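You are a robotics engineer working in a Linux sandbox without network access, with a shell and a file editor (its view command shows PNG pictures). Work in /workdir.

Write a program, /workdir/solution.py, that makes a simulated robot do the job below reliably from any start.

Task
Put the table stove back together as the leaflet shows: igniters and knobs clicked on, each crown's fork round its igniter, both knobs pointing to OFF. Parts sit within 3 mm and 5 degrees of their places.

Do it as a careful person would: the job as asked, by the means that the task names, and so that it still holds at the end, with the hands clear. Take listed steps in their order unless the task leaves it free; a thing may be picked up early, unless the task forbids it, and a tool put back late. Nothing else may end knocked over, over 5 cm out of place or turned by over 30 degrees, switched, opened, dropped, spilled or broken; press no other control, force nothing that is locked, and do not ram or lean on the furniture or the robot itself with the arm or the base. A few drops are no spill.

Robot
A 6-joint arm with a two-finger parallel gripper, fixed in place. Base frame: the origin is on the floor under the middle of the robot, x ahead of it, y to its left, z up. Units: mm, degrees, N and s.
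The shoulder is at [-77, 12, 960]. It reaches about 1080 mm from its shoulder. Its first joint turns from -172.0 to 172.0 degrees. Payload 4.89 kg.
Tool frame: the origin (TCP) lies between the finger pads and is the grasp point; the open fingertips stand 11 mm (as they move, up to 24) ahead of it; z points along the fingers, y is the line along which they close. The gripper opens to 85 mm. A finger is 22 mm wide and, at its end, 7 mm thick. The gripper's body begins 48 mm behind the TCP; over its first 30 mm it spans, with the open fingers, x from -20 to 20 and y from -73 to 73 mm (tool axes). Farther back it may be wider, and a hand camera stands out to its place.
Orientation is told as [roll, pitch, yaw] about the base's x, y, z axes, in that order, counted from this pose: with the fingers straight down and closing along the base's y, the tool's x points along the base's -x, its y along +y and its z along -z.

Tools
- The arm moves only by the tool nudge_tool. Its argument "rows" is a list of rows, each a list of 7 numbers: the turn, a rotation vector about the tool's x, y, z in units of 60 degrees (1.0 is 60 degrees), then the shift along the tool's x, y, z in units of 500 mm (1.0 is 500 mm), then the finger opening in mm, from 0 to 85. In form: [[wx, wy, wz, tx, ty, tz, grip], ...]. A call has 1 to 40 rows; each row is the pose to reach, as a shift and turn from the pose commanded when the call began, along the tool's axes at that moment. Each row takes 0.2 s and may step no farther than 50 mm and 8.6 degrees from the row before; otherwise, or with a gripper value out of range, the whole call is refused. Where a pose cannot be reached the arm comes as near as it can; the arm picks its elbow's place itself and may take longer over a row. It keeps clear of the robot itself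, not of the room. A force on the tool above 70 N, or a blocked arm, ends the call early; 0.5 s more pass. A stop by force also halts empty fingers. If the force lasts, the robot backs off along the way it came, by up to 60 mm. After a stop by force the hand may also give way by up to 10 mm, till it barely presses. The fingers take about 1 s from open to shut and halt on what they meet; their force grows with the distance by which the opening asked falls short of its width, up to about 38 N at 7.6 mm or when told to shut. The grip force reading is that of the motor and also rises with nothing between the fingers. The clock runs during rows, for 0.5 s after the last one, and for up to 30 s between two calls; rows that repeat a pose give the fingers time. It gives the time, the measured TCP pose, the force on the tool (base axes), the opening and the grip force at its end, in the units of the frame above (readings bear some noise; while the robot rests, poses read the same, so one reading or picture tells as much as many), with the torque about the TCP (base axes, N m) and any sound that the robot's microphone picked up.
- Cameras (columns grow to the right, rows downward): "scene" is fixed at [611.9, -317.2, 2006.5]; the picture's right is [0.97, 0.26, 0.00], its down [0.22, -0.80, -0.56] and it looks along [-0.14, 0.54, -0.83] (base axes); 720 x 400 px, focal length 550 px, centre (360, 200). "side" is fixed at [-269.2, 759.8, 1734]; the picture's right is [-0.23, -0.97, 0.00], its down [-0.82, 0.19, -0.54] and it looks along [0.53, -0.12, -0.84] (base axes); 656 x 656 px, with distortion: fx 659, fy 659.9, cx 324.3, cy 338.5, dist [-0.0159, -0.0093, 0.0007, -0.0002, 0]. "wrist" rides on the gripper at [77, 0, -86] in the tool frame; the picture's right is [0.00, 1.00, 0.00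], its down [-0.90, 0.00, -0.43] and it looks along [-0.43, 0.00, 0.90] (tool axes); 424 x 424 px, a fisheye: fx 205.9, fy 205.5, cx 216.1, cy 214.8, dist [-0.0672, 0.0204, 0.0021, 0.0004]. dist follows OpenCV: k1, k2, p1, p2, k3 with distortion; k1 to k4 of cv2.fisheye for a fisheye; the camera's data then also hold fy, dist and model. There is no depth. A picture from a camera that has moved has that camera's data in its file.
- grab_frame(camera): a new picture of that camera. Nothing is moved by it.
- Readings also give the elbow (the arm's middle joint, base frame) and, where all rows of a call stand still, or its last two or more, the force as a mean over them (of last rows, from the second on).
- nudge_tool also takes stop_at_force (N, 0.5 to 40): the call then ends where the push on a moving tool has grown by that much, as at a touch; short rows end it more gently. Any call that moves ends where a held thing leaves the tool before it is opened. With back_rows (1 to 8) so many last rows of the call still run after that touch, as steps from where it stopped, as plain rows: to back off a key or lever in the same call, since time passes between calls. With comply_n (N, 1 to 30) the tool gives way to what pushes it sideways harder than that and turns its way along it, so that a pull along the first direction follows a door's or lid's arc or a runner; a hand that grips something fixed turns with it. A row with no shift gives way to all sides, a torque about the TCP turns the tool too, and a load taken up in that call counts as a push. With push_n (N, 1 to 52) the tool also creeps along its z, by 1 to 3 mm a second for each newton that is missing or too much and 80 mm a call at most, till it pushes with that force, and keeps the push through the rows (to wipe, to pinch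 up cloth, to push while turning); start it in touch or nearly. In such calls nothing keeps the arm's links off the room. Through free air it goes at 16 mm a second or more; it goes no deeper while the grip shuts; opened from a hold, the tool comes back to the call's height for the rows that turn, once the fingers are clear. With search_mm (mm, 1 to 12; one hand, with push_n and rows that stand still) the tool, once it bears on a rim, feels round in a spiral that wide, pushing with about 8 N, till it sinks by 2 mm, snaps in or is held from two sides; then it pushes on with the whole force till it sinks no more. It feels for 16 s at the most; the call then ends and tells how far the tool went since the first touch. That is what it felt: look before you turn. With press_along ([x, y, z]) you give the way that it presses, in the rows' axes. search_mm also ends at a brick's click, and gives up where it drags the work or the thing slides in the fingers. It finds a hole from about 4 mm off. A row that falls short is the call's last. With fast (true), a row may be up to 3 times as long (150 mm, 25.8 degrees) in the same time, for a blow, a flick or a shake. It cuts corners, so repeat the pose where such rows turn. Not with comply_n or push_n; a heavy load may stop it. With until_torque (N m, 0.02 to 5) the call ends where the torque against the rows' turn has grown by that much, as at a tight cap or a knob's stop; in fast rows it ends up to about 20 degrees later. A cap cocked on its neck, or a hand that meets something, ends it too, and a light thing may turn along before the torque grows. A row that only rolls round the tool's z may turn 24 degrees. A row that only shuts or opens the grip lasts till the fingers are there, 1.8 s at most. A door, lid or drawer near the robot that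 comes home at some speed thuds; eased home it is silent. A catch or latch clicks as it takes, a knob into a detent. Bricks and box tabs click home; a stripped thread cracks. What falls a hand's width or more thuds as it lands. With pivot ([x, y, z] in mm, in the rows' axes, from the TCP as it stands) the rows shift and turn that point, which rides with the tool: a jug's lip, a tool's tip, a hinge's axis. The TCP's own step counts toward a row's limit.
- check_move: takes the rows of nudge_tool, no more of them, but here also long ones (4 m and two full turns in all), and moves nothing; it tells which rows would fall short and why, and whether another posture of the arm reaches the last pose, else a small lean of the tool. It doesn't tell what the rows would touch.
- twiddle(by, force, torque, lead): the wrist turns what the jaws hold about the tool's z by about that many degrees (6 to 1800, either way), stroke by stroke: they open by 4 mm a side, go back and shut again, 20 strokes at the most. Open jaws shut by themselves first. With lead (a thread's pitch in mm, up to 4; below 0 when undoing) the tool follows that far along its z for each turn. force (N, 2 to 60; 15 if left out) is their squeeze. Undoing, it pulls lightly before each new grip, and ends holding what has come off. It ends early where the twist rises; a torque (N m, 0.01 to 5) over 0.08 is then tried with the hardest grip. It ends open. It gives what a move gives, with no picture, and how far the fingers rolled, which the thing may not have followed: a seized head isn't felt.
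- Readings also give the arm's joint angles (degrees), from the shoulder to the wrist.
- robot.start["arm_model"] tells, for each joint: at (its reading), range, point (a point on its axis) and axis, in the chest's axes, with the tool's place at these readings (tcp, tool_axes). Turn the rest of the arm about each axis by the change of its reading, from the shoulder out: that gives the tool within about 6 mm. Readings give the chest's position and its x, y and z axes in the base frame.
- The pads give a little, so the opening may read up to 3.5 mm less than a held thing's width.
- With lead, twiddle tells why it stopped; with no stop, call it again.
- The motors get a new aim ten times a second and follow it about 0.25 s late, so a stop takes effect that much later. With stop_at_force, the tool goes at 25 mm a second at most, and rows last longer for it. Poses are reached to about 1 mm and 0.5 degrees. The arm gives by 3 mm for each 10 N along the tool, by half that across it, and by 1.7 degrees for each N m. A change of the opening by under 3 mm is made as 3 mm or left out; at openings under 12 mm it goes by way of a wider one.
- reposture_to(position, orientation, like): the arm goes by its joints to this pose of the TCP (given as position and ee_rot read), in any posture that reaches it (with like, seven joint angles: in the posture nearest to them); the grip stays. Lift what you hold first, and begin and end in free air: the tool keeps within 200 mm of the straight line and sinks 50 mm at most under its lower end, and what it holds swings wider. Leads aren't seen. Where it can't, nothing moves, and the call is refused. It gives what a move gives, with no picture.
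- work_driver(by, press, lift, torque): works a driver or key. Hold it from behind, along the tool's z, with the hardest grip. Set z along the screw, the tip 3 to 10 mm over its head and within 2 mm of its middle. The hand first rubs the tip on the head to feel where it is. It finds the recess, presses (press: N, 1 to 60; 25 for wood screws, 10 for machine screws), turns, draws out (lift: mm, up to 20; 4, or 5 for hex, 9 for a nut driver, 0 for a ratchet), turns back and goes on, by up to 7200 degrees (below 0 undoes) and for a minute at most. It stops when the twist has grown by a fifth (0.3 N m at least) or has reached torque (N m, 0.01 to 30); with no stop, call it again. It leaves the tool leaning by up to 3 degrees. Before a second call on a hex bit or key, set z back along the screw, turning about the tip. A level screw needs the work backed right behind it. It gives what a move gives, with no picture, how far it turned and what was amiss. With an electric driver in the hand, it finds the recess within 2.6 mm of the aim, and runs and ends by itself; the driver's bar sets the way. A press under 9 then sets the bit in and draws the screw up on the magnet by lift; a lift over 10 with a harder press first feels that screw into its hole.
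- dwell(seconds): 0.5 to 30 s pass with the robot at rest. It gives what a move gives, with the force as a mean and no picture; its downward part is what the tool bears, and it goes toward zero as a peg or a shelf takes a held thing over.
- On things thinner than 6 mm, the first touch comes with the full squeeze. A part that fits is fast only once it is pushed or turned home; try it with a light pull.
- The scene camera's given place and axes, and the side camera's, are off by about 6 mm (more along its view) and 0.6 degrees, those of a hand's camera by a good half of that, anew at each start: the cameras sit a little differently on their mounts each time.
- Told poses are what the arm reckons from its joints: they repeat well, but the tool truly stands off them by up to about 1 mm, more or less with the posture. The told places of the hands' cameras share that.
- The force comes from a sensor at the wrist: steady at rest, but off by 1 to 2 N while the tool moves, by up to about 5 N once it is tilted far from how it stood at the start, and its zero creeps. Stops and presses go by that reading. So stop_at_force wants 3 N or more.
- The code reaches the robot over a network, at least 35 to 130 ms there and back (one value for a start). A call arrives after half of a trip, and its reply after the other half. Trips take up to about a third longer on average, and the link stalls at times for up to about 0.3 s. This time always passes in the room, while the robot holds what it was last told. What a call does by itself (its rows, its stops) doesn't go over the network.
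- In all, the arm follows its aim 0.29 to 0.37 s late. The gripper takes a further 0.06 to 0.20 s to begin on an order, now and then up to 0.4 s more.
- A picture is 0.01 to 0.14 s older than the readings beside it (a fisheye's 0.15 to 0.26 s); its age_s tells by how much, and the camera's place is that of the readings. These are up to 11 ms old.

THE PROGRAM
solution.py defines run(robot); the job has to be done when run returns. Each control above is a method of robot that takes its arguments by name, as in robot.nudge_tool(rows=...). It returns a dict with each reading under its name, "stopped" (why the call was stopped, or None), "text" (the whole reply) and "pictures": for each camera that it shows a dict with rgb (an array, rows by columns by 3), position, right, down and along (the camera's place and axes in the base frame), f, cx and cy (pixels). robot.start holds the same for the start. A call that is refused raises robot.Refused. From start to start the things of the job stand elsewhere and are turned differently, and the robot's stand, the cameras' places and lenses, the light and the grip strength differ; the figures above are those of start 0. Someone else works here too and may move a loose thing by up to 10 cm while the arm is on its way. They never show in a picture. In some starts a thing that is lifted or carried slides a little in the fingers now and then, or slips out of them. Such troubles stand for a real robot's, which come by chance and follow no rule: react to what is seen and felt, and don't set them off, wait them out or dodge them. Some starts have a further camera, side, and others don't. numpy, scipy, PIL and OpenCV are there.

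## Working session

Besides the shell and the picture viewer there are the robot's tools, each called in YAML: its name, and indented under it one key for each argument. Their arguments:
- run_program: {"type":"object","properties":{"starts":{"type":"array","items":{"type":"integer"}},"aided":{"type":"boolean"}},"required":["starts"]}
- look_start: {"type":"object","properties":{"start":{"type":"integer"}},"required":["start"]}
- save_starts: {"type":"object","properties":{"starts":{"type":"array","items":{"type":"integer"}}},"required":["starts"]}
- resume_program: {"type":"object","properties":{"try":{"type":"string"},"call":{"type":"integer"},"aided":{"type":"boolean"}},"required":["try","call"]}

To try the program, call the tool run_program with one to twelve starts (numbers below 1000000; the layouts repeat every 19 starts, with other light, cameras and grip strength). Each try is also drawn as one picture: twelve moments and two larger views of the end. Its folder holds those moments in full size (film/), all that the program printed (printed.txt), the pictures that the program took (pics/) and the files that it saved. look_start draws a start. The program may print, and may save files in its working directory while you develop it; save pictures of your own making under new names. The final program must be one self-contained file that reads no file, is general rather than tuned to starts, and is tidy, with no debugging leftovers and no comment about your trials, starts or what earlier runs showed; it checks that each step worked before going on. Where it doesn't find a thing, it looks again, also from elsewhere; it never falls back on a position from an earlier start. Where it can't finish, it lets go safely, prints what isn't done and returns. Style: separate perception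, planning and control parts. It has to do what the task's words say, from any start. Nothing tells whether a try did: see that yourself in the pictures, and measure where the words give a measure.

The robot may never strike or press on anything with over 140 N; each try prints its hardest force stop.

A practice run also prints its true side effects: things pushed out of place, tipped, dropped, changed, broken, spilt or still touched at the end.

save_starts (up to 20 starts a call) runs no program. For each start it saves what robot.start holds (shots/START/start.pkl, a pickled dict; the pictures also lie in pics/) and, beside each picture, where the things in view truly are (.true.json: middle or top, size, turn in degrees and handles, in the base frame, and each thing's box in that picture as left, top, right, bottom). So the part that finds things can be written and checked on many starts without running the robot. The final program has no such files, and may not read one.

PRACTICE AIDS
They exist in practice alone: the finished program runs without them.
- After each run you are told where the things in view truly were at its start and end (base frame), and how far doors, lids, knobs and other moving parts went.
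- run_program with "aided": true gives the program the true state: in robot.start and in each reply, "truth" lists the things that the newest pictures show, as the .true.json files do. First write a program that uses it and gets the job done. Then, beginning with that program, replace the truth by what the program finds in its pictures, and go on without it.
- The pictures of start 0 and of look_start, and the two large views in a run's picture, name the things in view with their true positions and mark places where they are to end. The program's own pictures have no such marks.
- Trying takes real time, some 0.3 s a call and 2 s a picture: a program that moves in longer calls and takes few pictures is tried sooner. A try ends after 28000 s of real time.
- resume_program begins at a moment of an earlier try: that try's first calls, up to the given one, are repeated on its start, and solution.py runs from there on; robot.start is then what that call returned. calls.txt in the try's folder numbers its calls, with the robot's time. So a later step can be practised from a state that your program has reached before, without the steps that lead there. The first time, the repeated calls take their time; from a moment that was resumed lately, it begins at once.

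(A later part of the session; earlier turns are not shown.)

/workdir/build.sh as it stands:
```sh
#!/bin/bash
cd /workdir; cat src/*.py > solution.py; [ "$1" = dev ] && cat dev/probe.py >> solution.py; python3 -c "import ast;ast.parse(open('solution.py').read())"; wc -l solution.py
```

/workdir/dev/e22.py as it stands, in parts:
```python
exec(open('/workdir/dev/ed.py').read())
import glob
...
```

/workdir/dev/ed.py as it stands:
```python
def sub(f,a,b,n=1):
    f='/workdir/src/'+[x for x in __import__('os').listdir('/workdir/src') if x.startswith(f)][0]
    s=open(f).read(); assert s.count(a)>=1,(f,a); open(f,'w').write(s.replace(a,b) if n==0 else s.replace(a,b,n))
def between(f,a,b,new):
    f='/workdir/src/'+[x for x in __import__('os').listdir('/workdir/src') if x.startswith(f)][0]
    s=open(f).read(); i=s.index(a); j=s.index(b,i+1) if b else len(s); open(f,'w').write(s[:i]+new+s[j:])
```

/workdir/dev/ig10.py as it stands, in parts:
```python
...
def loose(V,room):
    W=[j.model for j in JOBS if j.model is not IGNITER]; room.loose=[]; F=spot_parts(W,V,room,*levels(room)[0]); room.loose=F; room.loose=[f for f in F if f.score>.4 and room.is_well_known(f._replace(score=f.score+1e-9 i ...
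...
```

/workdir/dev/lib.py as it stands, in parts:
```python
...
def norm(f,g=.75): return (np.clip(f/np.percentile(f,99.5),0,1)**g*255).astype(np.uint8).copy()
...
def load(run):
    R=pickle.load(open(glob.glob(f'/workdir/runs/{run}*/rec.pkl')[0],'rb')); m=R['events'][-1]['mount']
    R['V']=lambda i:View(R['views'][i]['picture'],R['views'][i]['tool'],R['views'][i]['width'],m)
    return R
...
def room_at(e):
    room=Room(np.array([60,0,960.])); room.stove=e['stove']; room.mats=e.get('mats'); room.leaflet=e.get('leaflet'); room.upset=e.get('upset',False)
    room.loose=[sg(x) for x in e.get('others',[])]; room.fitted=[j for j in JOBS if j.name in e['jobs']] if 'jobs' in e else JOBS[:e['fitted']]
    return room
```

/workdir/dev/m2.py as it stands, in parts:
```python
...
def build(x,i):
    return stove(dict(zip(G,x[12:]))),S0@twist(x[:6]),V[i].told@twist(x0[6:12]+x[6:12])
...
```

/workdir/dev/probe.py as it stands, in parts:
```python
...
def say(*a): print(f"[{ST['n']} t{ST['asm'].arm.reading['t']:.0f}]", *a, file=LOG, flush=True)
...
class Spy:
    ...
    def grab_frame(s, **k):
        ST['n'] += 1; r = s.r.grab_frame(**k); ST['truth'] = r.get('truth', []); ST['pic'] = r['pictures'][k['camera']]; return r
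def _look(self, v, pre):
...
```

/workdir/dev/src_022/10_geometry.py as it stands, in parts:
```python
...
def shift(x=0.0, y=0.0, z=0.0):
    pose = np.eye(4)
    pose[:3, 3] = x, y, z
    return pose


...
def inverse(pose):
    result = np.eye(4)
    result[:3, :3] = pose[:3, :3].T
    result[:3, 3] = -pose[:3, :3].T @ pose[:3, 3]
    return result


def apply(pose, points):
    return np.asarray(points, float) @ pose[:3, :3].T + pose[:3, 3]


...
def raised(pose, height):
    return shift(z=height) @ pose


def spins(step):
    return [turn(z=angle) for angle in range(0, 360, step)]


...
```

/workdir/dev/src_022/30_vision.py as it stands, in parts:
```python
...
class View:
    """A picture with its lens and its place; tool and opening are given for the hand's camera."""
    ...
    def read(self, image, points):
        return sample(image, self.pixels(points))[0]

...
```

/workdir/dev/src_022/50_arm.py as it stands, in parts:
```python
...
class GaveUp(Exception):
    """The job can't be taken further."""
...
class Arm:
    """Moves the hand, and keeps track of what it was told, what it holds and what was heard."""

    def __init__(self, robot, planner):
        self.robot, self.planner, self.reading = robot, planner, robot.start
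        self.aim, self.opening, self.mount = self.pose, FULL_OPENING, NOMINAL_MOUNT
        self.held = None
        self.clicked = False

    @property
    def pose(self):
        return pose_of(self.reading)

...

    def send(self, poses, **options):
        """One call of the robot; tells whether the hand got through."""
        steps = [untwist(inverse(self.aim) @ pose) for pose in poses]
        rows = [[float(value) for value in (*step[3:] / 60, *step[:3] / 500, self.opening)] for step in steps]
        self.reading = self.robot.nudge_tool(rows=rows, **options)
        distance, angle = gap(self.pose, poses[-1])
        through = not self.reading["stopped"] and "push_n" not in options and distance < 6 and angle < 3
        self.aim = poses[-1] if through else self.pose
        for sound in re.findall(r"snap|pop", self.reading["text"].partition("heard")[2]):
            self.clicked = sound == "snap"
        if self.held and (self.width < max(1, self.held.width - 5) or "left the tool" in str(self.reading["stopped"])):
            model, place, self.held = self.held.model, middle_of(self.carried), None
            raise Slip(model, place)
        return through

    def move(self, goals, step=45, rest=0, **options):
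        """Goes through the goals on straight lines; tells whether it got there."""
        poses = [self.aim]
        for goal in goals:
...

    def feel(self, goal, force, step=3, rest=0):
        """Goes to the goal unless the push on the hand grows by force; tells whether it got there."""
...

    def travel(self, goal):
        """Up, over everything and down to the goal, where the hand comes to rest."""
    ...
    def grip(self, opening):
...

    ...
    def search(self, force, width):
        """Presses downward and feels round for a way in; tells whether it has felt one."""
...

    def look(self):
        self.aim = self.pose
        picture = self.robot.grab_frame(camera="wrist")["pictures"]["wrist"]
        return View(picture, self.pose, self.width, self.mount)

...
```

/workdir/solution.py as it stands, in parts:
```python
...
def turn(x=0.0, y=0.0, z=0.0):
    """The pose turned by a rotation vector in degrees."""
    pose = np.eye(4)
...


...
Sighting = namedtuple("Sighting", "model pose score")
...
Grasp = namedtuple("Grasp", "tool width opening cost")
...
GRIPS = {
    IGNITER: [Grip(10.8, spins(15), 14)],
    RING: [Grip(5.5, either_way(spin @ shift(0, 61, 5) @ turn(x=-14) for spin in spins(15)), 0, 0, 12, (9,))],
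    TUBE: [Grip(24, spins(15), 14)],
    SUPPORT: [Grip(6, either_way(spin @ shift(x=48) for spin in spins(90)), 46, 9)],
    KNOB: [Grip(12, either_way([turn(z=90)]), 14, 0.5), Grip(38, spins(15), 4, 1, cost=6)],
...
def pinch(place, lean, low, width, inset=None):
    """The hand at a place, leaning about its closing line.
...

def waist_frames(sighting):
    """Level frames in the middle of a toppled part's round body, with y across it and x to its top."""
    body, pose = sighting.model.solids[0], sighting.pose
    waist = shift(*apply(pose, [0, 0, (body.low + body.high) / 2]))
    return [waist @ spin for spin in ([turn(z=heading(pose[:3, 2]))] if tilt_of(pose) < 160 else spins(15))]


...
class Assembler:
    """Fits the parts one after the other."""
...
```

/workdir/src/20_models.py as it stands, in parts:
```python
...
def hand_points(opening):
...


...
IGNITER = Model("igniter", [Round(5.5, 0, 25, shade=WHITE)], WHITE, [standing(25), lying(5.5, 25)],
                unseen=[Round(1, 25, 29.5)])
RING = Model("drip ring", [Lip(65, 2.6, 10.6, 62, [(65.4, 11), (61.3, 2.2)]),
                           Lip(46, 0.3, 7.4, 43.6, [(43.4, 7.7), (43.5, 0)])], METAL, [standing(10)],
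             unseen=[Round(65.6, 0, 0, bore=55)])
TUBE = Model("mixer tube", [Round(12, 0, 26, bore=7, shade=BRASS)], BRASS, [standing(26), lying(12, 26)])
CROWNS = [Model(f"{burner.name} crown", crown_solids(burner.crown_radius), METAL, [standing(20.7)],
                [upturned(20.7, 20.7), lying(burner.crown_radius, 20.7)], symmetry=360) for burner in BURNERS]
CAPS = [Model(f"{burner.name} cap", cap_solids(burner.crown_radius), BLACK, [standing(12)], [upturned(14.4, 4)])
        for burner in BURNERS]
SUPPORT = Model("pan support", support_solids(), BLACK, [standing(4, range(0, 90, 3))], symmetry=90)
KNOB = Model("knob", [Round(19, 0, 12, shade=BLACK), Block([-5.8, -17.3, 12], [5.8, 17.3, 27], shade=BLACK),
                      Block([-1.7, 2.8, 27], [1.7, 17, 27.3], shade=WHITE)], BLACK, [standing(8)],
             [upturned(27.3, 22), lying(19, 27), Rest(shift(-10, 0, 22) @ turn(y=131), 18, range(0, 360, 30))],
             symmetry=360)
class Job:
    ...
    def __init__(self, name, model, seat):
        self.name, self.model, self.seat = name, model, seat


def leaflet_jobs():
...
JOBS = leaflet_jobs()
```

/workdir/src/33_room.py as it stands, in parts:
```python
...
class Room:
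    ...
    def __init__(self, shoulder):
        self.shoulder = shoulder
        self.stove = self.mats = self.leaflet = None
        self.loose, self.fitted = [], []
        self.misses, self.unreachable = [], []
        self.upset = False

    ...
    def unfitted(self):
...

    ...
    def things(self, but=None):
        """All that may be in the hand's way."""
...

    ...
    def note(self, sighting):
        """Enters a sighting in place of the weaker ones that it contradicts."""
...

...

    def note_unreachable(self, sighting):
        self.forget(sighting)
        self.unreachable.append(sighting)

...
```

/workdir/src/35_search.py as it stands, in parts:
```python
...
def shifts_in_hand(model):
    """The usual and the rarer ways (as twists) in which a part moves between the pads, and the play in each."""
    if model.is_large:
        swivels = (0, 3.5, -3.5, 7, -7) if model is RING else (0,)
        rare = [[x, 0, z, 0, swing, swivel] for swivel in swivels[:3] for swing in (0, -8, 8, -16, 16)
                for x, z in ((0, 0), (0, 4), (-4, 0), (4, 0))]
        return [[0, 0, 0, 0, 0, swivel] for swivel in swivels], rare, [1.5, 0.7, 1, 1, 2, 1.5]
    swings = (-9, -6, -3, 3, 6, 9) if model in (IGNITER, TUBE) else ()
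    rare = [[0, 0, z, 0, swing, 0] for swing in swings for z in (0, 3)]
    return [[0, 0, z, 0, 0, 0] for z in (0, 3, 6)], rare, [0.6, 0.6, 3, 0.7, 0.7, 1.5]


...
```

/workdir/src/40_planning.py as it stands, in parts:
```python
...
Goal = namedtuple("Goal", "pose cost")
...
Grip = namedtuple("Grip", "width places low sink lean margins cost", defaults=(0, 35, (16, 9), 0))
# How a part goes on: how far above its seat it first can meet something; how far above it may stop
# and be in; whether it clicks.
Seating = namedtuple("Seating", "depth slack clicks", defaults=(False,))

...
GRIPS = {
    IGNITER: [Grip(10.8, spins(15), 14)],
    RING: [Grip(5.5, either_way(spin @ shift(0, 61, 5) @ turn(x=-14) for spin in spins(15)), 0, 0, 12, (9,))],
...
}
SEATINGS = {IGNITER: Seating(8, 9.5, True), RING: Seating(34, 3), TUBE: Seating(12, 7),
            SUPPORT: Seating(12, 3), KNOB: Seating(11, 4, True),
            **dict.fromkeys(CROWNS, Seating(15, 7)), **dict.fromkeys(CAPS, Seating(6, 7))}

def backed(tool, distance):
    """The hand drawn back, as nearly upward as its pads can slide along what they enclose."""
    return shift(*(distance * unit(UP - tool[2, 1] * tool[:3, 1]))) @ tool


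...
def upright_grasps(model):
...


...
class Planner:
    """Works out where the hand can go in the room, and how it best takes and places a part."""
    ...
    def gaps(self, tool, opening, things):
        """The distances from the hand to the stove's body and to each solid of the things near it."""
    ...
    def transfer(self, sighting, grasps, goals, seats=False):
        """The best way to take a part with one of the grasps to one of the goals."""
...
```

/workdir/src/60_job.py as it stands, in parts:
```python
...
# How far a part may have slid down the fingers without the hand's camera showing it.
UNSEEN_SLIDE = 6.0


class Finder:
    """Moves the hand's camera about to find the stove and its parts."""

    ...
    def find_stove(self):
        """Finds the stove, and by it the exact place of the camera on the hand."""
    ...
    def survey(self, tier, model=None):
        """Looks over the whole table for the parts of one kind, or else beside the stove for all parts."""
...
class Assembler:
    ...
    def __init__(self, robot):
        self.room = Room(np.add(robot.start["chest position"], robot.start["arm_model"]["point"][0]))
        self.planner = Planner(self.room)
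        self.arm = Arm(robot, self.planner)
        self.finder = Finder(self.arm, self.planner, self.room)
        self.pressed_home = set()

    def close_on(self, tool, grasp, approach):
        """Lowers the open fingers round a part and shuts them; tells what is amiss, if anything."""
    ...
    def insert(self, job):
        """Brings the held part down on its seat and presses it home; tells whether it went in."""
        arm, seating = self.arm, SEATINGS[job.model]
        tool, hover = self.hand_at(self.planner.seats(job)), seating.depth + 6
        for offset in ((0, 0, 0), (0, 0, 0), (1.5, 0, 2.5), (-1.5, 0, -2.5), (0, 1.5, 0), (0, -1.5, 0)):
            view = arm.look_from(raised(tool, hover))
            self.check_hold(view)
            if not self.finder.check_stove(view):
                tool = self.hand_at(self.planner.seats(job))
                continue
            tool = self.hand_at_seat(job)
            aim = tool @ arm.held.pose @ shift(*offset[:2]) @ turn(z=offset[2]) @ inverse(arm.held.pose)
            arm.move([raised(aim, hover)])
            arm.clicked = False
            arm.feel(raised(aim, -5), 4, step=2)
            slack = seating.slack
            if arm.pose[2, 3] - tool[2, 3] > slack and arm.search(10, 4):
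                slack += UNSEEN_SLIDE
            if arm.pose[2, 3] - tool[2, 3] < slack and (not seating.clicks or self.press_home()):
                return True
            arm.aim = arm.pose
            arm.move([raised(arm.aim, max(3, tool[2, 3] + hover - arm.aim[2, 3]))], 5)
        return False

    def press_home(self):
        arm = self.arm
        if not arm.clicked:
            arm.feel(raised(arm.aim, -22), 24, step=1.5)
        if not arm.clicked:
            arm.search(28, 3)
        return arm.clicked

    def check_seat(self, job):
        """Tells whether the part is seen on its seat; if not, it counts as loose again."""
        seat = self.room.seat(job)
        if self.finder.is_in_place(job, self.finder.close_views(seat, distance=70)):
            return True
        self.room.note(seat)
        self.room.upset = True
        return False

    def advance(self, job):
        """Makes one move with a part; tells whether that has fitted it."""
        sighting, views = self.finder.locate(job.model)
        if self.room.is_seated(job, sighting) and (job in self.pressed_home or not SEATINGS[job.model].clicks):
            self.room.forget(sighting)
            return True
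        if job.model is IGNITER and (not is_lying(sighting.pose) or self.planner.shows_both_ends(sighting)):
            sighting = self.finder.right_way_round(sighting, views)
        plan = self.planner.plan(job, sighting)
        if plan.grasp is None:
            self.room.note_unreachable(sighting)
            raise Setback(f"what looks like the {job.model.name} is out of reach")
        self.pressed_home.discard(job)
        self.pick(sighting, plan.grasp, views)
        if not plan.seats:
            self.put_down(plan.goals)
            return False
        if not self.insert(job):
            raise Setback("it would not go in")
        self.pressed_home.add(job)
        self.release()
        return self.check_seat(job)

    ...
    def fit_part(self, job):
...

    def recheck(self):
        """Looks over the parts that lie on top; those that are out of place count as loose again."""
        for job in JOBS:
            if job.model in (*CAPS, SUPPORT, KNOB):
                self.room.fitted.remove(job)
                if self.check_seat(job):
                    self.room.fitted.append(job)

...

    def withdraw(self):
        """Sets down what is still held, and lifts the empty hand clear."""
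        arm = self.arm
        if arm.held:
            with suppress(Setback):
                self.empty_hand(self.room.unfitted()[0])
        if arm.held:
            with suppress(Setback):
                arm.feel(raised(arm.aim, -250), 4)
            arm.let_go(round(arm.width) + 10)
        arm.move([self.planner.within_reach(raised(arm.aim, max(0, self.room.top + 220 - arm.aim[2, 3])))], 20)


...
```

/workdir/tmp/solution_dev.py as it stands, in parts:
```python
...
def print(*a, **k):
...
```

```bash
cd /workdir/dev; python3 - <<'EOF'
exec(open('/workdir/dev/ed.py').read())
sub('35','rare, [0.6, 0.6, 3, 0.7, 0.7, 1.5]','rare, [0.6, 0.6, 3, 0.7, 0.7, 0.2]')
sub('20','''        self.name, self.model, self.seat = name, model, seat
''','''        self.name, self.model, self.seat = name, model, seat
        self.clicks = model in (IGNITER, KNOB)
''')
sub('40','''# and be in; whether it clicks.
Seating = namedtuple("Seating", "depth slack clicks", defaults=(False,))''','''# and be in; whether it may be slid about under pressure to find its way, which a crown's fork forbids.
Seating = namedtuple("Seating", "depth slack slides", defaults=(True,))''')
between('40','SEATINGS = ','\n\ndef backed','''SEATINGS = {IGNITER: Seating(8, 9.5), RING: Seating(34, 3), TUBE: Seating(12, 7), SUPPORT: Seating(12, 3),
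            KNOB: Seating(11, 4), **dict.fromkeys(CROWNS, Seating(15, 7, False)), **dict.fromkeys(CAPS, Seating(6, 7))}
''')
sub('40','''    IGNITER: [Grip(10.8, spins(15), 14)],''','''    IGNITER: [Grip(10.8, spins(15), 14), Grip(10.8, [spin @ shift(x=-5.5) for spin in spins(15)], 22, cost=15)],''')
sub('33','''        self.loose, self.fitted = [], []
''','''        self.loose, self.fitted, self.clicked = [], [], set()
''')
sub('33','''    def note_unreachable''','''    def note_sound(self, sound, point):
        """A snap means that the part nearest to the point has clicked on, a pop that it has sprung off."""
        jobs = self.clicked if sound == "pop" else [job for job in JOBS if job.clicks]
        nearest = set(sorted(jobs, key=lambda job: np.linalg.norm(self.seat(job).pose[:2, 3] - point[:2]))[:1])
        self.clicked = self.clicked - nearest if sound == "pop" else self.clicked | nearest

    def is_unclicked(self, job):
        return job.clicks and job not in self.clicked

    def note_unreachable''')
sub('50','''    """Moves the hand, and keeps track of what it was told, what it holds and what was heard."""

    def __init__(self, robot, planner):
        self.robot, self.planner, self.reading = robot, planner, robot.start''','''    """Moves the hand, keeps track of what it was told and what it holds, and passes on what is heard."""

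    def __init__(self, robot, planner, room):
        self.robot, self.planner, self.room, self.reading = robot, planner, room, robot.start''')
sub('50','''        self.held = None
        self.clicked = False
''','''        self.held = None
''')
sub('50','''            self.clicked = sound == "snap"
''','''            self.room.note_sound(sound, self.pose[:3, 3])
''')
sub('60','Arm(robot, self.planner)','Arm(robot, self.planner, self.room)')
sub('60','''        self.pressed_home = set()
''','')
sub('60','''UNSEEN_SLIDE = 6.0
''','''UNSEEN_SLIDE = 6.0

# Where a part is tried, one after the other: off its seat along x and y, and turned about z.
OFFSETS = ((0, 0, 0), (0, 0, 0), (0, 0, 2), (0, 0, -2), (1.3, 0, 0), (-1.3, 0, 0), (0, 1.3, 0), (0, -1.3, 0))
''')
sub('60','for offset in ((0, 0, 0), (0, 0, 0), (1.5, 0, 2.5), (-1.5, 0, -2.5), (0, 1.5, 0), (0, -1.5, 0)):','for offset in OFFSETS:')
sub('60','''            arm.clicked = False
''','''            self.room.clicked.discard(job)
''')
sub('60','> slack and arm.search(10, 4):','> slack and seating.slides and arm.search(10, 4):')
sub('60','(not seating.clicks or self.press_home())','self.press_home(job)')
between('60','    def press_home','    def check_seat','''    def press_home(self, job):
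        """Presses on the gripped part if it has yet to click; tells whether it is home."""
        if self.room.is_unclicked(job):
            self.arm.feel(raised(self.arm.aim, -22), 24, step=1.5)
        if self.room.is_unclicked(job):
            self.arm.search(28, 3)
        return not self.room.is_unclicked(job)

    def click_again(self, job):
        """Presses a part that has sprung off its catch home where it stands; if that fails, it counts as loose."""
        arm, room, seat = self.arm, self.room, self.room.seat(job)
        print(f"{job.name}: it has sprung off, and is pressed on again")
        room.fitted.remove(job)
        grasp = self.planner.transfer(seat, upright_grasps(job.model), [Goal(seat.pose, 0)]).grasp
        tool, arm.opening = seat.pose @ grasp.tool, grasp.opening
        with suppress(Setback):
            arm.travel(backed(tool, 25))
            if not self.close_on(tool, grasp, 25):
                self.press_home(job)
                arm.grip(grasp.opening)
            arm.move([backed(arm.aim, 25)], 8)
        if room.is_unclicked(job):
            room.note(seat)
        else:
            room.fitted.append(job)

''')
sub('60','''and (job in self.pressed_home or not SEATINGS[job.model].clicks):''','''and not self.room.is_unclicked(job):''')
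sub('60','''        self.pressed_home.discard(job)
''','')
sub('60','''        self.pressed_home.add(job)
''','')
between('60','    def recheck','    def withdraw','''    def fit_all(self):
        """Fits what is still loose, in the leaflet's order."""
        for _ in range(2 * len(JOBS)):
            for job in self.room.unfitted()[:1]:
                self.fit_part(job)
            for job in list(filter(self.room.is_unclicked, self.room.fitted)):
                self.click_again(job)
        if self.room.unfitted():
            raise GaveUp("parts keep coming off")

    def recheck(self):
        """Looks over the parts that lie on top; those that are out of place count as loose again."""
        for job in JOBS:
            if job.model in (*CAPS, SUPPORT, KNOB):
                self.room.fitted.remove(job)
                if self.check_seat(job):
                    self.room.fitted.append(job)

    def assemble(self):
        self.finder.find_stove()
        self.finder.survey(0)
        self.fit_all()
        self.recheck()
        self.fit_all()

''')
EOF
cat > u15.py <<'EOF'
exec(open('lib.py').read())
R=load('026_start110'); e=R['events'][-1]; room=room_at(e); room.loose=[]; P=Planner(room)
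for n in (2,4,6,8,10,12,14):
  for j in (0,1)+((12,) if n==14 else ()):
    job=JOBS[j]; room.fitted=[x for x in JOBS[:n] if x is not job]; seat=room.seat(job); t0=time.time()
    p=P.transfer(seat,upright_grasps(job.model),[Goal(seat.pose,0)]); T=seat.pose@p.grasp.tool
    pts=apply(inverse(seat.pose)@T,hand_points(11))
    print(n,j,'cost %.1f'%p.cost,'gc %.1f'%p.grasp.cost,p.grasp.opening,'tcp',p.grasp.tool[:3,3],'z',p.grasp.tool[:3,2],'y',p.grasp.tool[:3,1],'low %.1f'%pts[:,2].min(),np.sort(P.gaps(T,p.grasp.opening,room.things()))[:3],'%.1f'%(time.time()-t0))
EOF
python3 u15.py; sed -n 225,246p ../runs/026_start110/calls.txt | cut -c1-150
```

```text
2 0 cost 0.8 gc 0.3 27 tcp [-0.   -1.01 39.8 ] z [ 0.    0.14 -0.99] y [-1.  0.  0.] low 14.0 [ 6.13 14.23 17.02] 0.4
2 1 cost 0.0 gc 0.0 27 tcp [ 0.   0.  38.5] z [ 0.  0. -1.] y [-1.  0.  0.] low 14.0 [ 9.5  13.6  16.56] 0.4
4 0 cost 0.8 gc 0.3 27 tcp [-0.   -1.01 39.8 ] z [ 0.    0.14 -0.99] y [-1.  0.  0.] low 14.0 [ 6.13 12.2  14.23] 0.4
4 1 cost 0.0 gc 0.0 27 tcp [ 0.   0.  38.5] z [ 0.  0. -1.] y [-1.  0.  0.] low 14.0 [ 9.5  11.86 13.6 ] 0.4
6 0 cost 0.8 gc 0.3 27 tcp [-0.   -1.01 39.8 ] z [ 0.    0.14 -0.99] y [-1.  0.  0.] low 14.0 [ 6.13 12.2  14.23] 0.5
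6 1 cost 0.0 gc 0.0 27 tcp [ 0.   0.  38.5] z [ 0.  0. -1.] y [-1.  0.  0.] low 14.0 [ 9.5  11.86 13.6 ] 0.4
8 0 cost 19.9 gc 4.2 20 tcp [-3.56  0.   40.85] z [ 0.43 -0.   -0.9 ] y [-0. -1.  0.] low 14.0 [0.09 0.83 1.  ] 3.2
8 1 cost 17.1 gc 15.0 27 tcp [-1.42 -5.31 46.5 ] z [ 0.  0. -1.] y [-0.97  0.26  0.  ] low 22.0 [4.37 5.23 7.06] 2.8
10 0 cost 23.5 gc 15.0 27 tcp [ 1.42 -5.31 46.5 ] z [ 0.  0. -1.] y [-0.97 -0.26  0.  ] low 22.0 [1.26 1.26 4.43] 3.0
10 1 cost 17.2 gc 15.0 27 tcp [-1.42 -5.31 46.5 ] z [ 0.  0. -1.] y [-0.97  0.26  0.  ] low 22.0 [4.37 5.23 7.06] 3.1
12 0 cost 24.9 gc 15.0 27 tcp [ 1.42 -5.31 46.5 ] z [ 0.  0. -1.] y [-0.97 -0.26  0.  ] low 22.0 [1.26 1.26 4.43] 4.1
12 1 cost 18.6 gc 15.0 27 tcp [-1.42 -5.31 46.5 ] z [ 0.  0. -1.] y [-0.97  0.26  0.  ] low 22.0 [4.37 5.23 6.07] 3.9
14 0 cost 24.9 gc 15.0 27 tcp [ 1.42 -5.31 46.5 ] z [ 0.  0. -1.] y [-0.97 -0.26  0.  ] low 22.0 [1.26 1.26 4.43] 4.4
14 1 cost 18.6 gc 15.0 27 tcp [-1.42 -5.31 46.5 ] z [ 0.  0. -1.] y [-0.97  0.26  0.  ] low 22.0 [4.37 5.23 6.07] 4.3
14 12 cost 0.9 gc 0.0 28 tcp [ 0.   0.  38.5] z [ 0.  0. -1.] y [-1.  0.  0.] low 14.0 [11.68 14.64 23.1 ] 0.2
225 519.8 s nudge_tool
226 524.0 s nudge_tool
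227 524.0 s grab_frame
228 525.1 s nudge_tool
229 527.5 s nudge_tool
230 529.9 s nudge_tool
231 531.2 s nudge_tool
232 532.7 s nudge_tool
233 534.5 s nudge_tool
234 536.6 s nudge_tool
235 536.7 s grab_frame
236 537.8 s nudge_tool
237 539.9 s nudge_tool
238 549.6 s nudge_tool
239 551.0 s nudge_tool
240 552.5 s nudge_tool
241 554.8 s nudge_tool
242 554.9 s grab_frame
243 559.5 s nudge_tool
244 559.5 s grab_frame
245 562.4 s nudge_tool
246 564.0 s nudge_tool
```

```bash
cd /workdir/dev; python3 - <<'EOF'
exec(open('/workdir/dev/ed.py').read())
sub('40',''', Grip(10.8, [spin @ shift(x=-5.5) for spin in spins(15)], 22, cost=15)],''','],')
sub('40','def waist_frames','''def top_grasp(model):
    """The grasp on the very top of a fitted part, from the front, which clears what is fitted round it."""
    width = GRIPS[model][0].width
    return Grasp(pinch(turn(z=90), 0, model.height - 3.5, width, inset=4.5), width, round(width) + 10, 0)


def waist_frames''')
sub('60','''        grasp = self.planner.transfer(seat, upright_grasps(job.model), [Goal(seat.pose, 0)]).grasp
''','''        grasp = top_grasp(job.model)
''')
EOF
cat > mk_resume.py <<'EOF'
exec(open('lib.py').read())
R=load(sys.argv[1]); e=[e for e in R['events'] if e['call']<=int(sys.argv[2])][-1]
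os.system('cd /workdir; ./build.sh dev')
open('/workdir/solution.py','a').write(f'''
def _assemble(self):
    room=self.room
    room.stove=np.array({e['stove'].tolist()}); room.mats=np.array({e['mats'].tolist()}); room.leaflet=np.array({e['leaflet'].tolist()}); self.arm.mount=np.array({e['mount'].tolist()})
    room.loose=[Sighting(next(j.model for j in JOBS if j.model.name==n),np.array(p),s) for n,p,s in {[(n,p.tolist(),float(s)) for n,p,s in e['others']]}]
    self.arm.opening=round(self.arm.width)
    {sys.argv[3]}
Assembler.assemble=_assemble
''')
EOF
python3 mk_resume.py 026_start110 241 "room.fitted=JOBS[:7]; room.clicked={JOBS[1]}; self.click_again(JOBS[0]); print(room.is_unclicked(JOBS[0])); self.finder.close_views(room.seat(JOBS[0]),70)"
```

```text
2153 solution.py
```

resume_program:
  try: "026_start110"
  call: 241
  aided: true

```text
start 110: the program ran to its end; ended at 578 s after 12 calls; force stops 0; side effects: none; picture: runs/027_start110/film.png
truly, at the start (base frame, mm): table stove middle [558.0, 160.0, 778.0], turned -90.0 degrees; drip ring middle [483.0, 570.0, 754.0], turned -90.0 degrees; mixer tube middle [489.0, 403.0, 761.0], turned 101.0 degrees; large burner crown middle [570.0, 430.0, 758.0], turned -90.0 degrees; large burner cap middle [740.0, 369.0, 752.0], turned -76.0 degrees; pan support middle [713.0, 557.0, 777.0], turned 175.0 degrees; drip ring middle [483.0, -250.0, 754.0], turned -90.0 degrees; mixer tube middle [498.0, -110.0, 761.0], turned -90.0 degrees; small burner crown middle [567.0, -110.0, 758.0], turned -90.0 degrees; small burner cap middle [693.0, -114.0, 756.0], turned 125.0 degrees; pan support middle [711.0, -267.0, 777.0], turned 101.0 degrees; igniter middle [648.0, 411.0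, 753.0], turned 27.0 degrees; stove knob middle [396.0, 440.0, 760.0], turned -45.0 degrees; igniter middle [639.0, -105.0, 762.0], turned -90.0 degrees; stove knob middle [388.0, -67.0, 758.0], turned 35.0 degrees; table stove leaflet middle [885.0, 67.0, 873.0], turned -94.0 degrees
truly, at the end (base frame, mm): table stove middle [558.0, 160.0, 778.0], turned -90.0 degrees; drip ring middle [592.0, 60.0, 806.0], turned -149.0 degrees; mixer tube middle [593.0, 260.0, 818.0], turned 62.0 degrees; large burner crown middle [586.0, 261.0, 827.0], turned -91.0 degrees; large burner cap middle [740.0, 369.0, 752.0], turned -76.0 degrees; pan support middle [713.0, 557.0, 777.0], turned 175.0 degrees; drip ring middle [593.0, 260.0, 806.0], turned -30.0 degrees; mixer tube middle [593.0, 60.0, 818.0], turned -83.0 degrees; small burner crown middle [567.0, -110.0, 758.0], turned -90.0 degrees; small burner cap middle [693.0, -114.0, 756.0], turned 125.0 degrees; pan support middle [711.0, -267.0, 777.0], turned 101.0 degrees; igniter middle [557.0, 60.0, 820.0], turned 151.0 degrees; stove knob middle [396.0, 440.0, 760.0], turned -45.0 degrees; igniter middle [557.0, 260.0, 819.0], turned -64.0 degrees; stove knob middle [388.0, -67.0, 758.0], turned 35.0 degrees; grey drying board middle [573.0, 520.0, 748.0], turned -90.0 degrees
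large burner's igniter: it has sprung off, and is pressed on again
False
The stove is assembled.
```

```bash
cd /workdir; cut -c1-260 runs/027_start110/log.txt; python3 - <<'EOF'
import glob,pickle,numpy as np
# true igniter heights through time in recent aided runs
for f in sorted(glob.glob('runs/026*/rec.pkl'))+glob.glob('runs/027*/rec.pkl'):
    R=pickle.load(open(f,'rb')); seq={}
    for v in R['views']:
        for t in v['truth']:
            if t['name']=='igniter' and t['centre'][2]>818 and t['centre'][2]<824 and v['width']>60:
                k=tuple(np.round(np.array(t['centre'][:2])/60).astype(int)); s=seq.setdefault(k,[]); x=(round(t['centre'][2],1),t['tilt'])
                if not s or s[-1][1:]!=x: s.append((v['call'],)+x)
    print(f,[ (s[:4],s[-1]) for s in seq.values()])
EOF
```

```text
[0 t555] PRINT large burner's igniter: it has sprung off, and is pressed on again
[5 t563]    call {'stop_at_force': 24} [-99.7  -6.6  49.4] F [0.3, 0.5, 0.8] w 10.8 heard: snap | stopped in row 10: F
[7 t569] PRINT False
[11 t576] PRINT The stove is assembled.
runs/026_start107/rec.pkl [([(94, 820.0, 0), (200, 819.0, 0)], (200, 819.0, 0)), ([(175, 820.0, 0), (200, 819.0, 0)], (200, 819.0, 0))]
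runs/026_start108/rec.pkl [([(95, 820.0, 0), (194, 819.0, 0)], (194, 819.0, 0)), ([(169, 820.0, 0), (194, 819.0, 0)], (194, 819.0, 0))]
runs/026_start109/rec.pkl [([(95, 820.0, 0), (384, 819.0, 0)], (384, 819.0, 0)), ([(167, 820.0, 0), (192, 819.0, 0)], (192, 819.0, 0))]
runs/026_start110/rec.pkl [([(50, 820.0, 0), (242, 821.0, 4), (294, 821.0, 0)], (294, 821.0, 0)), ([(120, 820.0, 0), (347, 819.0, 0)], (347, 819.0, 0))]
runs/026_start111/rec.pkl [([(96, 820.0, 0), (195, 819.0, 0)], (195, 819.0, 0)), ([(169, 820.0, 0), (195, 819.0, 0)], (195, 819.0, 0))]
runs/026_start112/rec.pkl [([(95, 820.0, 0), (191, 819.0, 0)], (191, 819.0, 0)), ([(166, 820.0, 0), (191, 819.0, 0)], (191, 819.0, 0))]
runs/027_start110/rec.pkl [([(9, 820.0, 0)], (9, 820.0, 0)), ([(9, 819.0, 0)], (9, 819.0, 0))]
```

```bash
cd /workdir/dev; python3 - <<'EOF'
exec(open('/workdir/dev/ed.py').read())
sub('50','''        for sound in re.findall(r"snap|pop", self.reading["text"].partition("heard")[2]):
            self.room.note_sound(sound, self.pose[:3, 3])
''','''        self.listen(self.reading)
''')
sub('50','''    def send(self''','''    def listen(self, reply):
        for sound in re.findall(r"snap|pop", reply["text"].partition("heard")[2]):
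            self.room.note_sound(sound, self.pose[:3, 3])

    def send(self''')
sub('50','''        picture = self.robot.grab_frame(camera="wrist")["pictures"]["wrist"]
        return View(picture, self.pose, self.width, self.mount)''','''        reply = self.robot.grab_frame(camera="wrist")
        self.listen(reply)
        return View(reply["pictures"]["wrist"], self.pose, self.width, self.mount)''')
s=open('probe.py').read()
s=s.replace("ST['pic'] = r['pictures'][k['camera']]; return r","ST['pic'] = r['pictures'][k['camera']]; 'heard' in r['text'] and say('GRAB', r['text'][-200:]); return r")
open('probe.py','w').write(s)
EOF
cat > verdict.py <<'EOF'
"""Judges aided runs from the last truth seen of each thing; prints only what is off."""
import sys,glob,re
for d in sorted(glob.glob(f'/workdir/runs/{sys.argv[1]}_start*')): print(d, [f.split('/')[-1] for f in glob.glob(d+'/*')])
EOF
python3 verdict.py 027; cd ..; ./build.sh dev
```

```text
/workdir/runs/027_start110 ['log.txt', 'film', 'calls.txt', 'solution.py', 'rec.pkl', 'printed.txt', 'pics', 'film.png']
2157 solution.py
```

run_program:
  starts: [113,114,115,116,117,118,119,120]
  aided: true

```text
start 113: the program ran to its end; ended at 1278 s after 552 calls; force stops 0; side effects: none; picture: runs/028_start113/film.png
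truly, at the start (base frame, mm): table stove middle [494.0, 578.0, 778.0], turned -45.0 degrees; drip ring middle [162.0, 805.0, 754.0], turned 126.0 degrees; mixer tube middle [260.0, 727.0, 761.0], turned -45.0 degrees; large burner crown middle [311.0, 778.0, 758.0], turned -45.0 degrees; large burner cap middle [407.0, 873.0, 756.0], turned -45.0 degrees; pan support middle [273.0, 938.0, 777.0], turned -45.0 degrees; drip ring middle [730.0, 235.0, 754.0], turned -45.0 degrees; mixer tube middle [624.0, 342.0, 761.0], turned 91.0 degrees; small burner crown middle [691.0, 394.0, 758.0], turned -45.0 degrees; small burner cap middle [766.0, 552.0, 752.0], turned 160.0 degrees; pan support middle [922.0, 372.0, 776.0], turned -176.0 degrees; igniter middle [343.0, 847.0, 753.0], turned 73.0 degrees; stove knob middle [223.0, 687.0, 761.0], turned -23.0 degrees; igniter middle [787.0, 420.0, 753.0], turned 0.0 degrees; stove knob middle [604.0, 269.0, 761.0], turned -152.0 degrees
truly, at the end (base frame, mm): table stove middle [494.0, 578.0, 778.0], turned -45.0 degrees; drip ring middle [589.0, 533.0, 806.0], turned 84.0 degrees; mixer tube middle [589.0, 532.0, 818.0], turned -82.0 degrees; large burner crown middle [444.0, 670.0, 827.0], turned -45.0 degrees; large burner cap middle [448.0, 674.0, 840.0], turned -126.0 degrees; pan support middle [589.0, 533.0, 829.0], turned -45.0 degrees; drip ring middle [448.0, 674.0, 806.0], turned 0.0 degrees; mixer tube middle [448.0, 674.0, 818.0], turned 108.0 degrees; small burner crown middle [583.0, 526.0, 827.0], turned -45.0 degrees; small burner cap middle [589.0, 533.0, 840.0], turned -170.0 degrees; pan support middle [448.0, 674.0, 829.0], turned -135.0 degrees; igniter middle [563.0, 507.0, 819.0], turned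 -140.0 degrees; stove knob middle [361.0, 587.0, 814.0], turned -45.0 degrees; igniter middle [422.0, 648.0, 819.0], turned -105.0 degrees; stove knob middle [502.0, 445.0, 814.0], turned -45.0 degrees; blue drying board middle [759.0, 334.0, 748.0], turned -45.0 degrees
large burner's mixer tube: the mixer tube has slipped out of the fingers
large burner's cap: the large cap has slipped out of the fingers
small burner's cap: the small cap has slipped out of the fingers
large burner's pan support: the pan support has slipped out of the fingers
The stove is assembled.

start 114: the program ran to its end; ended at 1481 s after 597 calls; force stops 0; side effects: none; picture: runs/028_start114/film.png
truly, at the start (base frame, mm): table stove middle [317.0, 543.0, 778.0], turned -45.0 degrees; drip ring middle [-26.0, 780.0, 754.0], turned -45.0 degrees; mixer tube middle [106.0, 676.0, 761.0], turned 9.0 degrees; large burner crown middle [134.0, 742.0, 758.0], turned -45.0 degrees; large burner cap middle [230.0, 838.0, 756.0], turned -45.0 degrees; pan support middle [96.0, 902.0, 777.0], turned -45.0 degrees; drip ring middle [578.0, 191.0, 754.0], turned -128.0 degrees; mixer tube middle [465.0, 310.0, 761.0], turned -45.0 degrees; small burner crown middle [514.0, 359.0, 758.0], turned -45.0 degrees; small burner cap middle [644.0, 410.0, 756.0], turned 135.0 degrees; pan support middle [741.0, 309.0, 776.0], turned -56.0 degrees; igniter middle [151.0, 822.0, 753.0], turned 41.0 degrees; stove knob middle [12.0, 637.0, 761.0], turned 21.0 degrees; igniter middle [562.0, 438.0, 753.0], turned -52.0 degrees; stove knob middle [345.0, 286.0, 753.0], turned -41.0 degrees; blue drying board middle [582.0, 299.0, 748.0], turned -45.0 degrees
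truly, at the end (base frame, mm): table stove middle [317.0, 543.0, 778.0], turned -45.0 degrees; drip ring middle [412.0, 498.0, 806.0], turned -75.0 degrees; mixer tube middle [412.0, 497.0, 818.0], turned -67.0 degrees; large burner crown middle [266.0, 634.0, 827.0], turned -45.0 degrees; large burner cap middle [270.0, 639.0, 840.0], turned -45.0 degrees; pan support middle [412.0, 498.0, 829.0], turned -45.0 degrees; drip ring middle [271.0, 639.0, 806.0], turned -75.0 degrees; mixer tube middle [270.0, 639.0, 818.0], turned 6.0 degrees; small burner crown middle [405.0, 491.0, 827.0], turned -46.0 degrees; small burner cap middle [412.0, 498.0, 840.0], turned 149.0 degrees; pan support middle [270.0, 639.0, 829.0], turned -45.0 degrees; igniter middle [387.0, 472.0, 819.0], turned -107.0 degrees; stove knob middle [184.0, 551.0, 814.0], turned -45.0 degrees; igniter middle [245.0, 613.0, 819.0], turned -140.0 degrees; stove knob middle [325.0, 410.0, 814.0], turned -45.0 degrees; blue drying board middle [582.0, 299.0, 748.0], turned -45.0 degrees
large burner's drip ring: the drip ring has slipped out of the fingers
The stove is assembled.

start 115: the program ran to its end; ended at 1011 s after 452 calls; force stops 0; side effects: none; picture: runs/028_start115/film.png
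truly, at the start (base frame, mm): table stove middle [317.0, 543.0, 778.0], turned -45.0 degrees; drip ring middle [-26.0, 780.0, 754.0], turned -45.0 degrees; mixer tube middle [83.0, 692.0, 761.0], turned -45.0 degrees; large burner crown middle [134.0, 742.0, 758.0], turned -45.0 degrees; large burner cap middle [248.0, 835.0, 756.0], turned -78.0 degrees; pan support middle [96.0, 902.0, 777.0], turned -45.0 degrees; drip ring middle [554.0, 167.0, 754.0], turned 132.0 degrees; mixer tube middle [465.0, 310.0, 761.0], turned -45.0 degrees; small burner crown middle [514.0, 359.0, 758.0], turned -45.0 degrees; small burner cap middle [585.0, 518.0, 749.0], turned 97.0 degrees; pan support middle [742.0, 394.0, 776.0], turned -43.0 degrees; igniter middle [204.0, 773.0, 753.0], turned -1.0 degrees; stove knob middle [25.0, 602.0, 759.0], turned 149.0 degrees; igniter middle [561.0, 413.0, 762.0], turned -45.0 degrees; stove knob middle [449.0, 247.0, 761.0], turned -69.0 degrees; blue drying board middle [582.0, 299.0, 748.0], turned -45.0 degrees
truly, at the end (base frame, mm): table stove middle [317.0, 543.0, 778.0], turned -45.0 degrees; drip ring middle [413.0, 497.0, 806.0], turned -75.0 degrees; mixer tube middle [412.0, 497.0, 818.0], turned -74.0 degrees; large burner crown middle [266.0, 634.0, 827.0], turned -45.0 degrees; large burner cap middle [271.0, 639.0, 840.0], turned -78.0 degrees; pan support middle [271.0, 638.0, 829.0], turned -45.0 degrees; drip ring middle [271.0, 638.0, 806.0], turned -170.0 degrees; small burner crown middle [405.0, 490.0, 827.0], turned -46.0 degrees; small burner cap middle [411.0, 497.0, 840.0], turned 111.0 degrees; pan support middle [412.0, 497.0, 829.0], turned -45.0 degrees; igniter middle [387.0, 471.0, 819.0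], turned -143.0 degrees; stove knob middle [184.0, 552.0, 814.0], turned -45.0 degrees; igniter middle [245.0, 613.0, 819.0], turned -31.0 degrees; stove knob middle [325.0, 410.0, 814.0], turned -45.0 degrees; blue drying board middle [582.0, 299.0, 748.0], turned -45.0 degrees
The stove is assembled.

start 116: the program ran to its end; ended at 1115 s after 505 calls; force stops 0; side effects: none; picture: runs/028_start116/film.png
truly, at the start (base frame, mm): table stove middle [423.0, 437.0, 778.0], turned -45.0 degrees; drip ring middle [80.0, 674.0, 754.0], turned -45.0 degrees; mixer tube middle [190.0, 585.0, 761.0], turned -45.0 degrees; large burner crown middle [240.0, 636.0, 758.0], turned -45.0 degrees; large burner cap middle [336.0, 732.0, 756.0], turned -45.0 degrees; pan support middle [202.0, 796.0, 777.0], turned -45.0 degrees; drip ring middle [629.0, 80.0, 754.0], turned -146.0 degrees; mixer tube middle [559.0, 221.0, 761.0], turned -146.0 degrees; small burner crown middle [620.0, 252.0, 758.0], turned -45.0 degrees; small burner cap middle [722.0, 301.0, 756.0], turned -131.0 degrees; pan support middle [868.0, 264.0, 775.0], turned -46.0 degrees; igniter middle [214.0, 552.0, 753.0], turned -14.0 degrees; stove knob middle [141.0, 544.0, 761.0], turned -80.0 degrees; igniter middle [680.0, 412.0, 745.0], turned 93.0 degrees; stove knob middle [671.0, 213.0, 761.0], turned -1.0 degrees; grey drying board middle [179.0, 702.0, 748.0], turned -45.0 degrees
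truly, at the end (base frame, mm): table stove middle [423.0, 437.0, 778.0], turned -45.0 degrees; drip ring middle [519.0, 392.0, 806.0], turned -90.0 degrees; mixer tube middle [518.0, 391.0, 818.0], turned -105.0 degrees; large burner crown middle [373.0, 528.0, 827.0], turned -45.0 degrees; large burner cap middle [377.0, 532.0, 840.0], turned -60.0 degrees; pan support middle [519.0, 391.0, 829.0], turned -45.0 degrees; drip ring middle [377.0, 532.0, 806.0], turned -83.0 degrees; mixer tube middle [377.0, 532.0, 818.0], turned -38.0 degrees; small burner crown middle [512.0, 384.0, 827.0], turned -45.0 degrees; small burner cap middle [519.0, 391.0, 840.0], turned -115.0 degrees; pan support middle [377.0, 533.0, 829.0], turned -45.0 degrees; igniter middle [351.0, 507.0, 819.0], turned -119.0 degrees; stove knob middle [431.0, 304.0, 814.0], turned -45.0 degrees; igniter middle [493.0, 365.0, 819.0], turned -135.0 degrees; stove knob middle [290.0, 445.0, 814.0], turned -45.0 degrees; blue drying board middle [688.0, 193.0, 748.0], turned -45.0 degrees
large burner's mixer tube: the mixer tube has slipped out of the fingers
large burner's pan support: the pan support has slipped out of the fingers
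The stove is assembled.

start 117: the program ran to its end; ended at 1083 s after 484 calls; force stops 0; side effects: none; picture: runs/028_start117/film.png
truly, at the start (base frame, mm): table stove middle [458.0, 543.0, 778.0], turned -45.0 degrees; drip ring middle [115.0, 780.0, 754.0], turned -45.0 degrees; mixer tube middle [225.0, 692.0, 761.0], turned -45.0 degrees; large burner crown middle [286.0, 751.0, 758.0], turned -118.0 degrees; large burner cap middle [371.0, 838.0, 756.0], turned -45.0 degrees; pan support middle [264.0, 932.0, 777.0], turned 41.0 degrees; drip ring middle [695.0, 200.0, 754.0], turned -45.0 degrees; mixer tube middle [607.0, 310.0, 761.0], turned -45.0 degrees; small burner crown middle [655.0, 359.0, 758.0], turned -45.0 degrees; small burner cap middle [769.0, 482.0, 756.0], turned -70.0 degrees; pan support middle [858.0, 336.0, 777.0], turned 143.0 degrees; igniter middle [213.0, 738.0, 753.0], turned -55.0 degrees; stove knob middle [162.0, 663.0, 761.0], turned -88.0 degrees; igniter middle [742.0, 411.0, 753.0], turned 97.0 degrees; stove knob middle [552.0, 246.0, 761.0], turned -175.0 degrees; grey drying board middle [214.0, 808.0, 748.0], turned -45.0 degrees
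truly, at the end (base frame, mm): table stove middle [458.0, 543.0, 778.0], turned -45.0 degrees; drip ring middle [554.0, 497.0, 806.0], turned -90.0 degrees; mixer tube middle [554.0, 497.0, 818.0], turned -76.0 degrees; large burner crown middle [407.0, 634.0, 827.0], turned -45.0 degrees; large burner cap middle [412.0, 639.0, 840.0], turned -75.0 degrees; pan support middle [554.0, 498.0, 829.0], turned 45.0 degrees; drip ring middle [413.0, 639.0, 806.0], turned 0.0 degrees; mixer tube middle [412.0, 638.0, 818.0], turned 15.0 degrees; small burner crown middle [548.0, 491.0, 827.0], turned -45.0 degrees; small burner cap middle [554.0, 497.0, 840.0], turned -70.0 degrees; pan support middle [412.0, 639.0, 829.0], turned 135.0 degrees; igniter middle [528.0, 471.0, 819.0], turned -157.0 degrees; stove knob middle [325.0, 552.0, 814.0], turned -45.0 degrees; igniter middle [387.0, 613.0, 819.0], turned -141.0 degrees; stove knob middle [467.0, 410.0, 814.0], turned -45.0 degrees; blue drying board middle [723.0, 299.0, 748.0], turned -45.0 degrees
The stove is assembled.

start 118: the program ran to its end; ended at 1129 s after 498 calls; force stops 0; side effects: none; picture: runs/028_start118/film.png
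truly, at the start (base frame, mm): table stove middle [529.0, 543.0, 778.0], turned -45.0 degrees; drip ring middle [186.0, 780.0, 754.0], turned -45.0 degrees; mixer tube middle [258.0, 842.0, 761.0], turned 75.0 degrees; large burner crown middle [360.0, 736.0, 758.0], turned -140.0 degrees; large burner cap middle [414.0, 811.0, 756.0], turned -139.0 degrees; pan support middle [371.0, 962.0, 777.0], turned 134.0 degrees; drip ring middle [766.0, 200.0, 754.0], turned -45.0 degrees; mixer tube middle [564.0, 286.0, 753.0], turned -40.0 degrees; small burner crown middle [701.0, 312.0, 758.0], turned 111.0 degrees; small burner cap middle [809.0, 441.0, 756.0], turned -139.0 degrees; pan support middle [956.0, 321.0, 776.0], turned 116.0 degrees; igniter middle [501.0, 815.0, 750.0], turned -11.0 degrees; stove knob middle [239.0, 602.0, 759.0], turned -116.0 degrees; igniter middle [840.0, 480.0, 753.0], turned -25.0 degrees; stove knob middle [631.0, 232.0, 761.0], turned 74.0 degrees; blue drying board middle [794.0, 299.0, 748.0], turned -45.0 degrees
truly, at the end (base frame, mm): table stove middle [529.0, 543.0, 778.0], turned -45.0 degrees; drip ring middle [625.0, 498.0, 806.0], turned -76.0 degrees; mixer tube middle [483.0, 639.0, 818.0], turned 30.0 degrees; large burner crown middle [479.0, 634.0, 827.0], turned -44.0 degrees; large burner cap middle [483.0, 638.0, 840.0], turned 177.0 degrees; pan support middle [625.0, 498.0, 829.0], turned 135.0 degrees; drip ring middle [483.0, 639.0, 806.0], turned -1.0 degrees; mixer tube middle [625.0, 497.0, 818.0], turned -55.0 degrees; small burner crown middle [618.0, 491.0, 827.0], turned -45.0 degrees; small burner cap middle [625.0, 497.0, 840.0], turned -125.0 degrees; pan support middle [484.0, 638.0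, 829.0], turned 135.0 degrees; igniter middle [599.0, 471.0, 819.0], turned -114.0 degrees; stove knob middle [396.0, 552.0, 814.0], turned -45.0 degrees; igniter middle [457.0, 613.0, 819.0], turned -162.0 degrees; stove knob middle [537.0, 410.0, 814.0], turned -45.0 degrees; blue drying board middle [794.0, 299.0, 748.0], turned -45.0 degrees
The stove is assembled.

start 119: the program ran to its end; ended at 1111 s after 490 calls; force stops 0; side effects: none; picture: runs/028_start119/film.png
truly, at the start (base frame, mm): table stove middle [458.0, 614.0, 778.0], turned -45.0 degrees; drip ring middle [115.0, 851.0, 754.0], turned -45.0 degrees; mixer tube middle [225.0, 762.0, 761.0], turned -45.0 degrees; large burner crown middle [291.0, 831.0, 758.0], turned -9.0 degrees; large burner cap middle [389.0, 938.0, 756.0], turned 64.0 degrees; pan support middle [237.0, 973.0, 777.0], turned -45.0 degrees; drip ring middle [702.0, 236.0, 754.0], turned 88.0 degrees; mixer tube middle [605.0, 390.0, 761.0], turned 149.0 degrees; small burner crown middle [655.0, 429.0, 758.0], turned -45.0 degrees; small burner cap middle [753.0, 527.0, 756.0], turned -45.0 degrees; pan support middle [895.0, 411.0, 775.0], turned -144.0 degrees; igniter middle [207.0, 816.0, 753.0], turned 98.0 degrees; stove knob middle [177.0, 721.0, 761.0], turned -80.0 degrees; igniter middle [682.0, 500.0, 753.0], turned 67.0 degrees; stove knob middle [492.0, 340.0, 758.0], turned -133.0 degrees
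truly, at the end (base frame, mm): table stove middle [458.0, 614.0, 778.0], turned -45.0 degrees; drip ring middle [553.0, 568.0, 806.0], turned -90.0 degrees; mixer tube middle [553.0, 568.0, 818.0], turned -67.0 degrees; large burner crown middle [408.0, 705.0, 827.0], turned -45.0 degrees; large burner cap middle [412.0, 710.0, 840.0], turned 49.0 degrees; pan support middle [554.0, 568.0, 829.0], turned -45.0 degrees; drip ring middle [412.0, 709.0, 806.0], turned 130.0 degrees; mixer tube middle [412.0, 709.0, 818.0], turned -173.0 degrees; small burner crown middle [547.0, 562.0, 827.0], turned -46.0 degrees; small burner cap middle [554.0, 568.0, 840.0], turned -30.0 degrees; pan support middle [413.0, 709.0, 829.0], turned -135.0 degrees; igniter middle [387.0, 684.0, 819.0], turned -124.0 degrees; stove knob middle [325.0, 622.0, 814.0], turned -45.0 degrees; igniter middle [528.0, 542.0, 819.0], turned -127.0 degrees; stove knob middle [467.0, 481.0, 814.0], turned -45.0 degrees; blue drying board middle [723.0, 370.0, 748.0], turned -45.0 degrees
The stove is assembled.

start 120: the program ran to its end; ended at 1826 s after 701 calls; force stops 0; side effects: none; picture: runs/028_start120/film.png
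truly, at the start (base frame, mm): table stove middle [423.0, 508.0, 778.0], turned -45.0 degrees; drip ring middle [80.0, 745.0, 754.0], turned -45.0 degrees; mixer tube middle [177.0, 666.0, 761.0], turned 73.0 degrees; large burner crown middle [240.0, 707.0, 758.0], turned -45.0 degrees; large burner cap middle [366.0, 817.0, 756.0], turned 179.0 degrees; pan support middle [231.0, 894.0, 777.0], turned -134.0 degrees; drip ring middle [660.0, 165.0, 754.0], turned -45.0 degrees; mixer tube middle [551.0, 139.0, 753.0], turned 40.0 degrees; small burner crown middle [591.0, 311.0, 758.0], turned 100.0 degrees; small burner cap middle [711.0, 433.0, 756.0], turned -29.0 degrees; pan support middle [823.0, 267.0, 777.0], turned -139.0 degrees; igniter middle [278.0, 786.0, 753.0], turned 93.0 degrees; stove knob middle [133.0, 570.0, 760.0], turned -171.0 degrees; igniter middle [761.0, 389.0, 753.0], turned 143.0 degrees; stove knob middle [493.0, 199.0, 758.0], turned 121.0 degrees
truly, at the end (base frame, mm): table stove middle [423.0, 508.0, 778.0], turned -45.0 degrees; drip ring middle [518.0, 462.0, 806.0], turned -90.0 degrees; mixer tube middle [518.0, 462.0, 818.0], turned 19.0 degrees; large burner crown middle [373.0, 599.0, 827.0], turned -45.0 degrees; large burner cap middle [377.0, 604.0, 840.0], turned 179.0 degrees; pan support middle [519.0, 462.0, 829.0], turned -135.0 degrees; drip ring middle [377.0, 603.0, 806.0], turned -1.0 degrees; small burner crown middle [512.0, 456.0, 827.0], turned -46.0 degrees; small burner cap middle [518.0, 462.0, 840.0], turned -30.0 degrees; pan support middle [377.0, 603.0, 829.0], turned -135.0 degrees; igniter middle [493.0, 436.0, 819.0], turned -148.0 degrees; stove knob middle [431.0, 375.0, 814.0],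 turned -45.0 degrees; igniter middle [351.0, 578.0, 819.0], turned -129.0 degrees; stove knob middle [290.0, 516.0, 814.0], turned -45.0 degrees; blue drying board middle [688.0, 264.0, 748.0], turned -45.0 degrees
small burner's crown: the small crown has slipped out of the fingers
small burner's crown: the small crown has slipped out of the fingers
small burner's crown: it would not go in
The stove is assembled.
```

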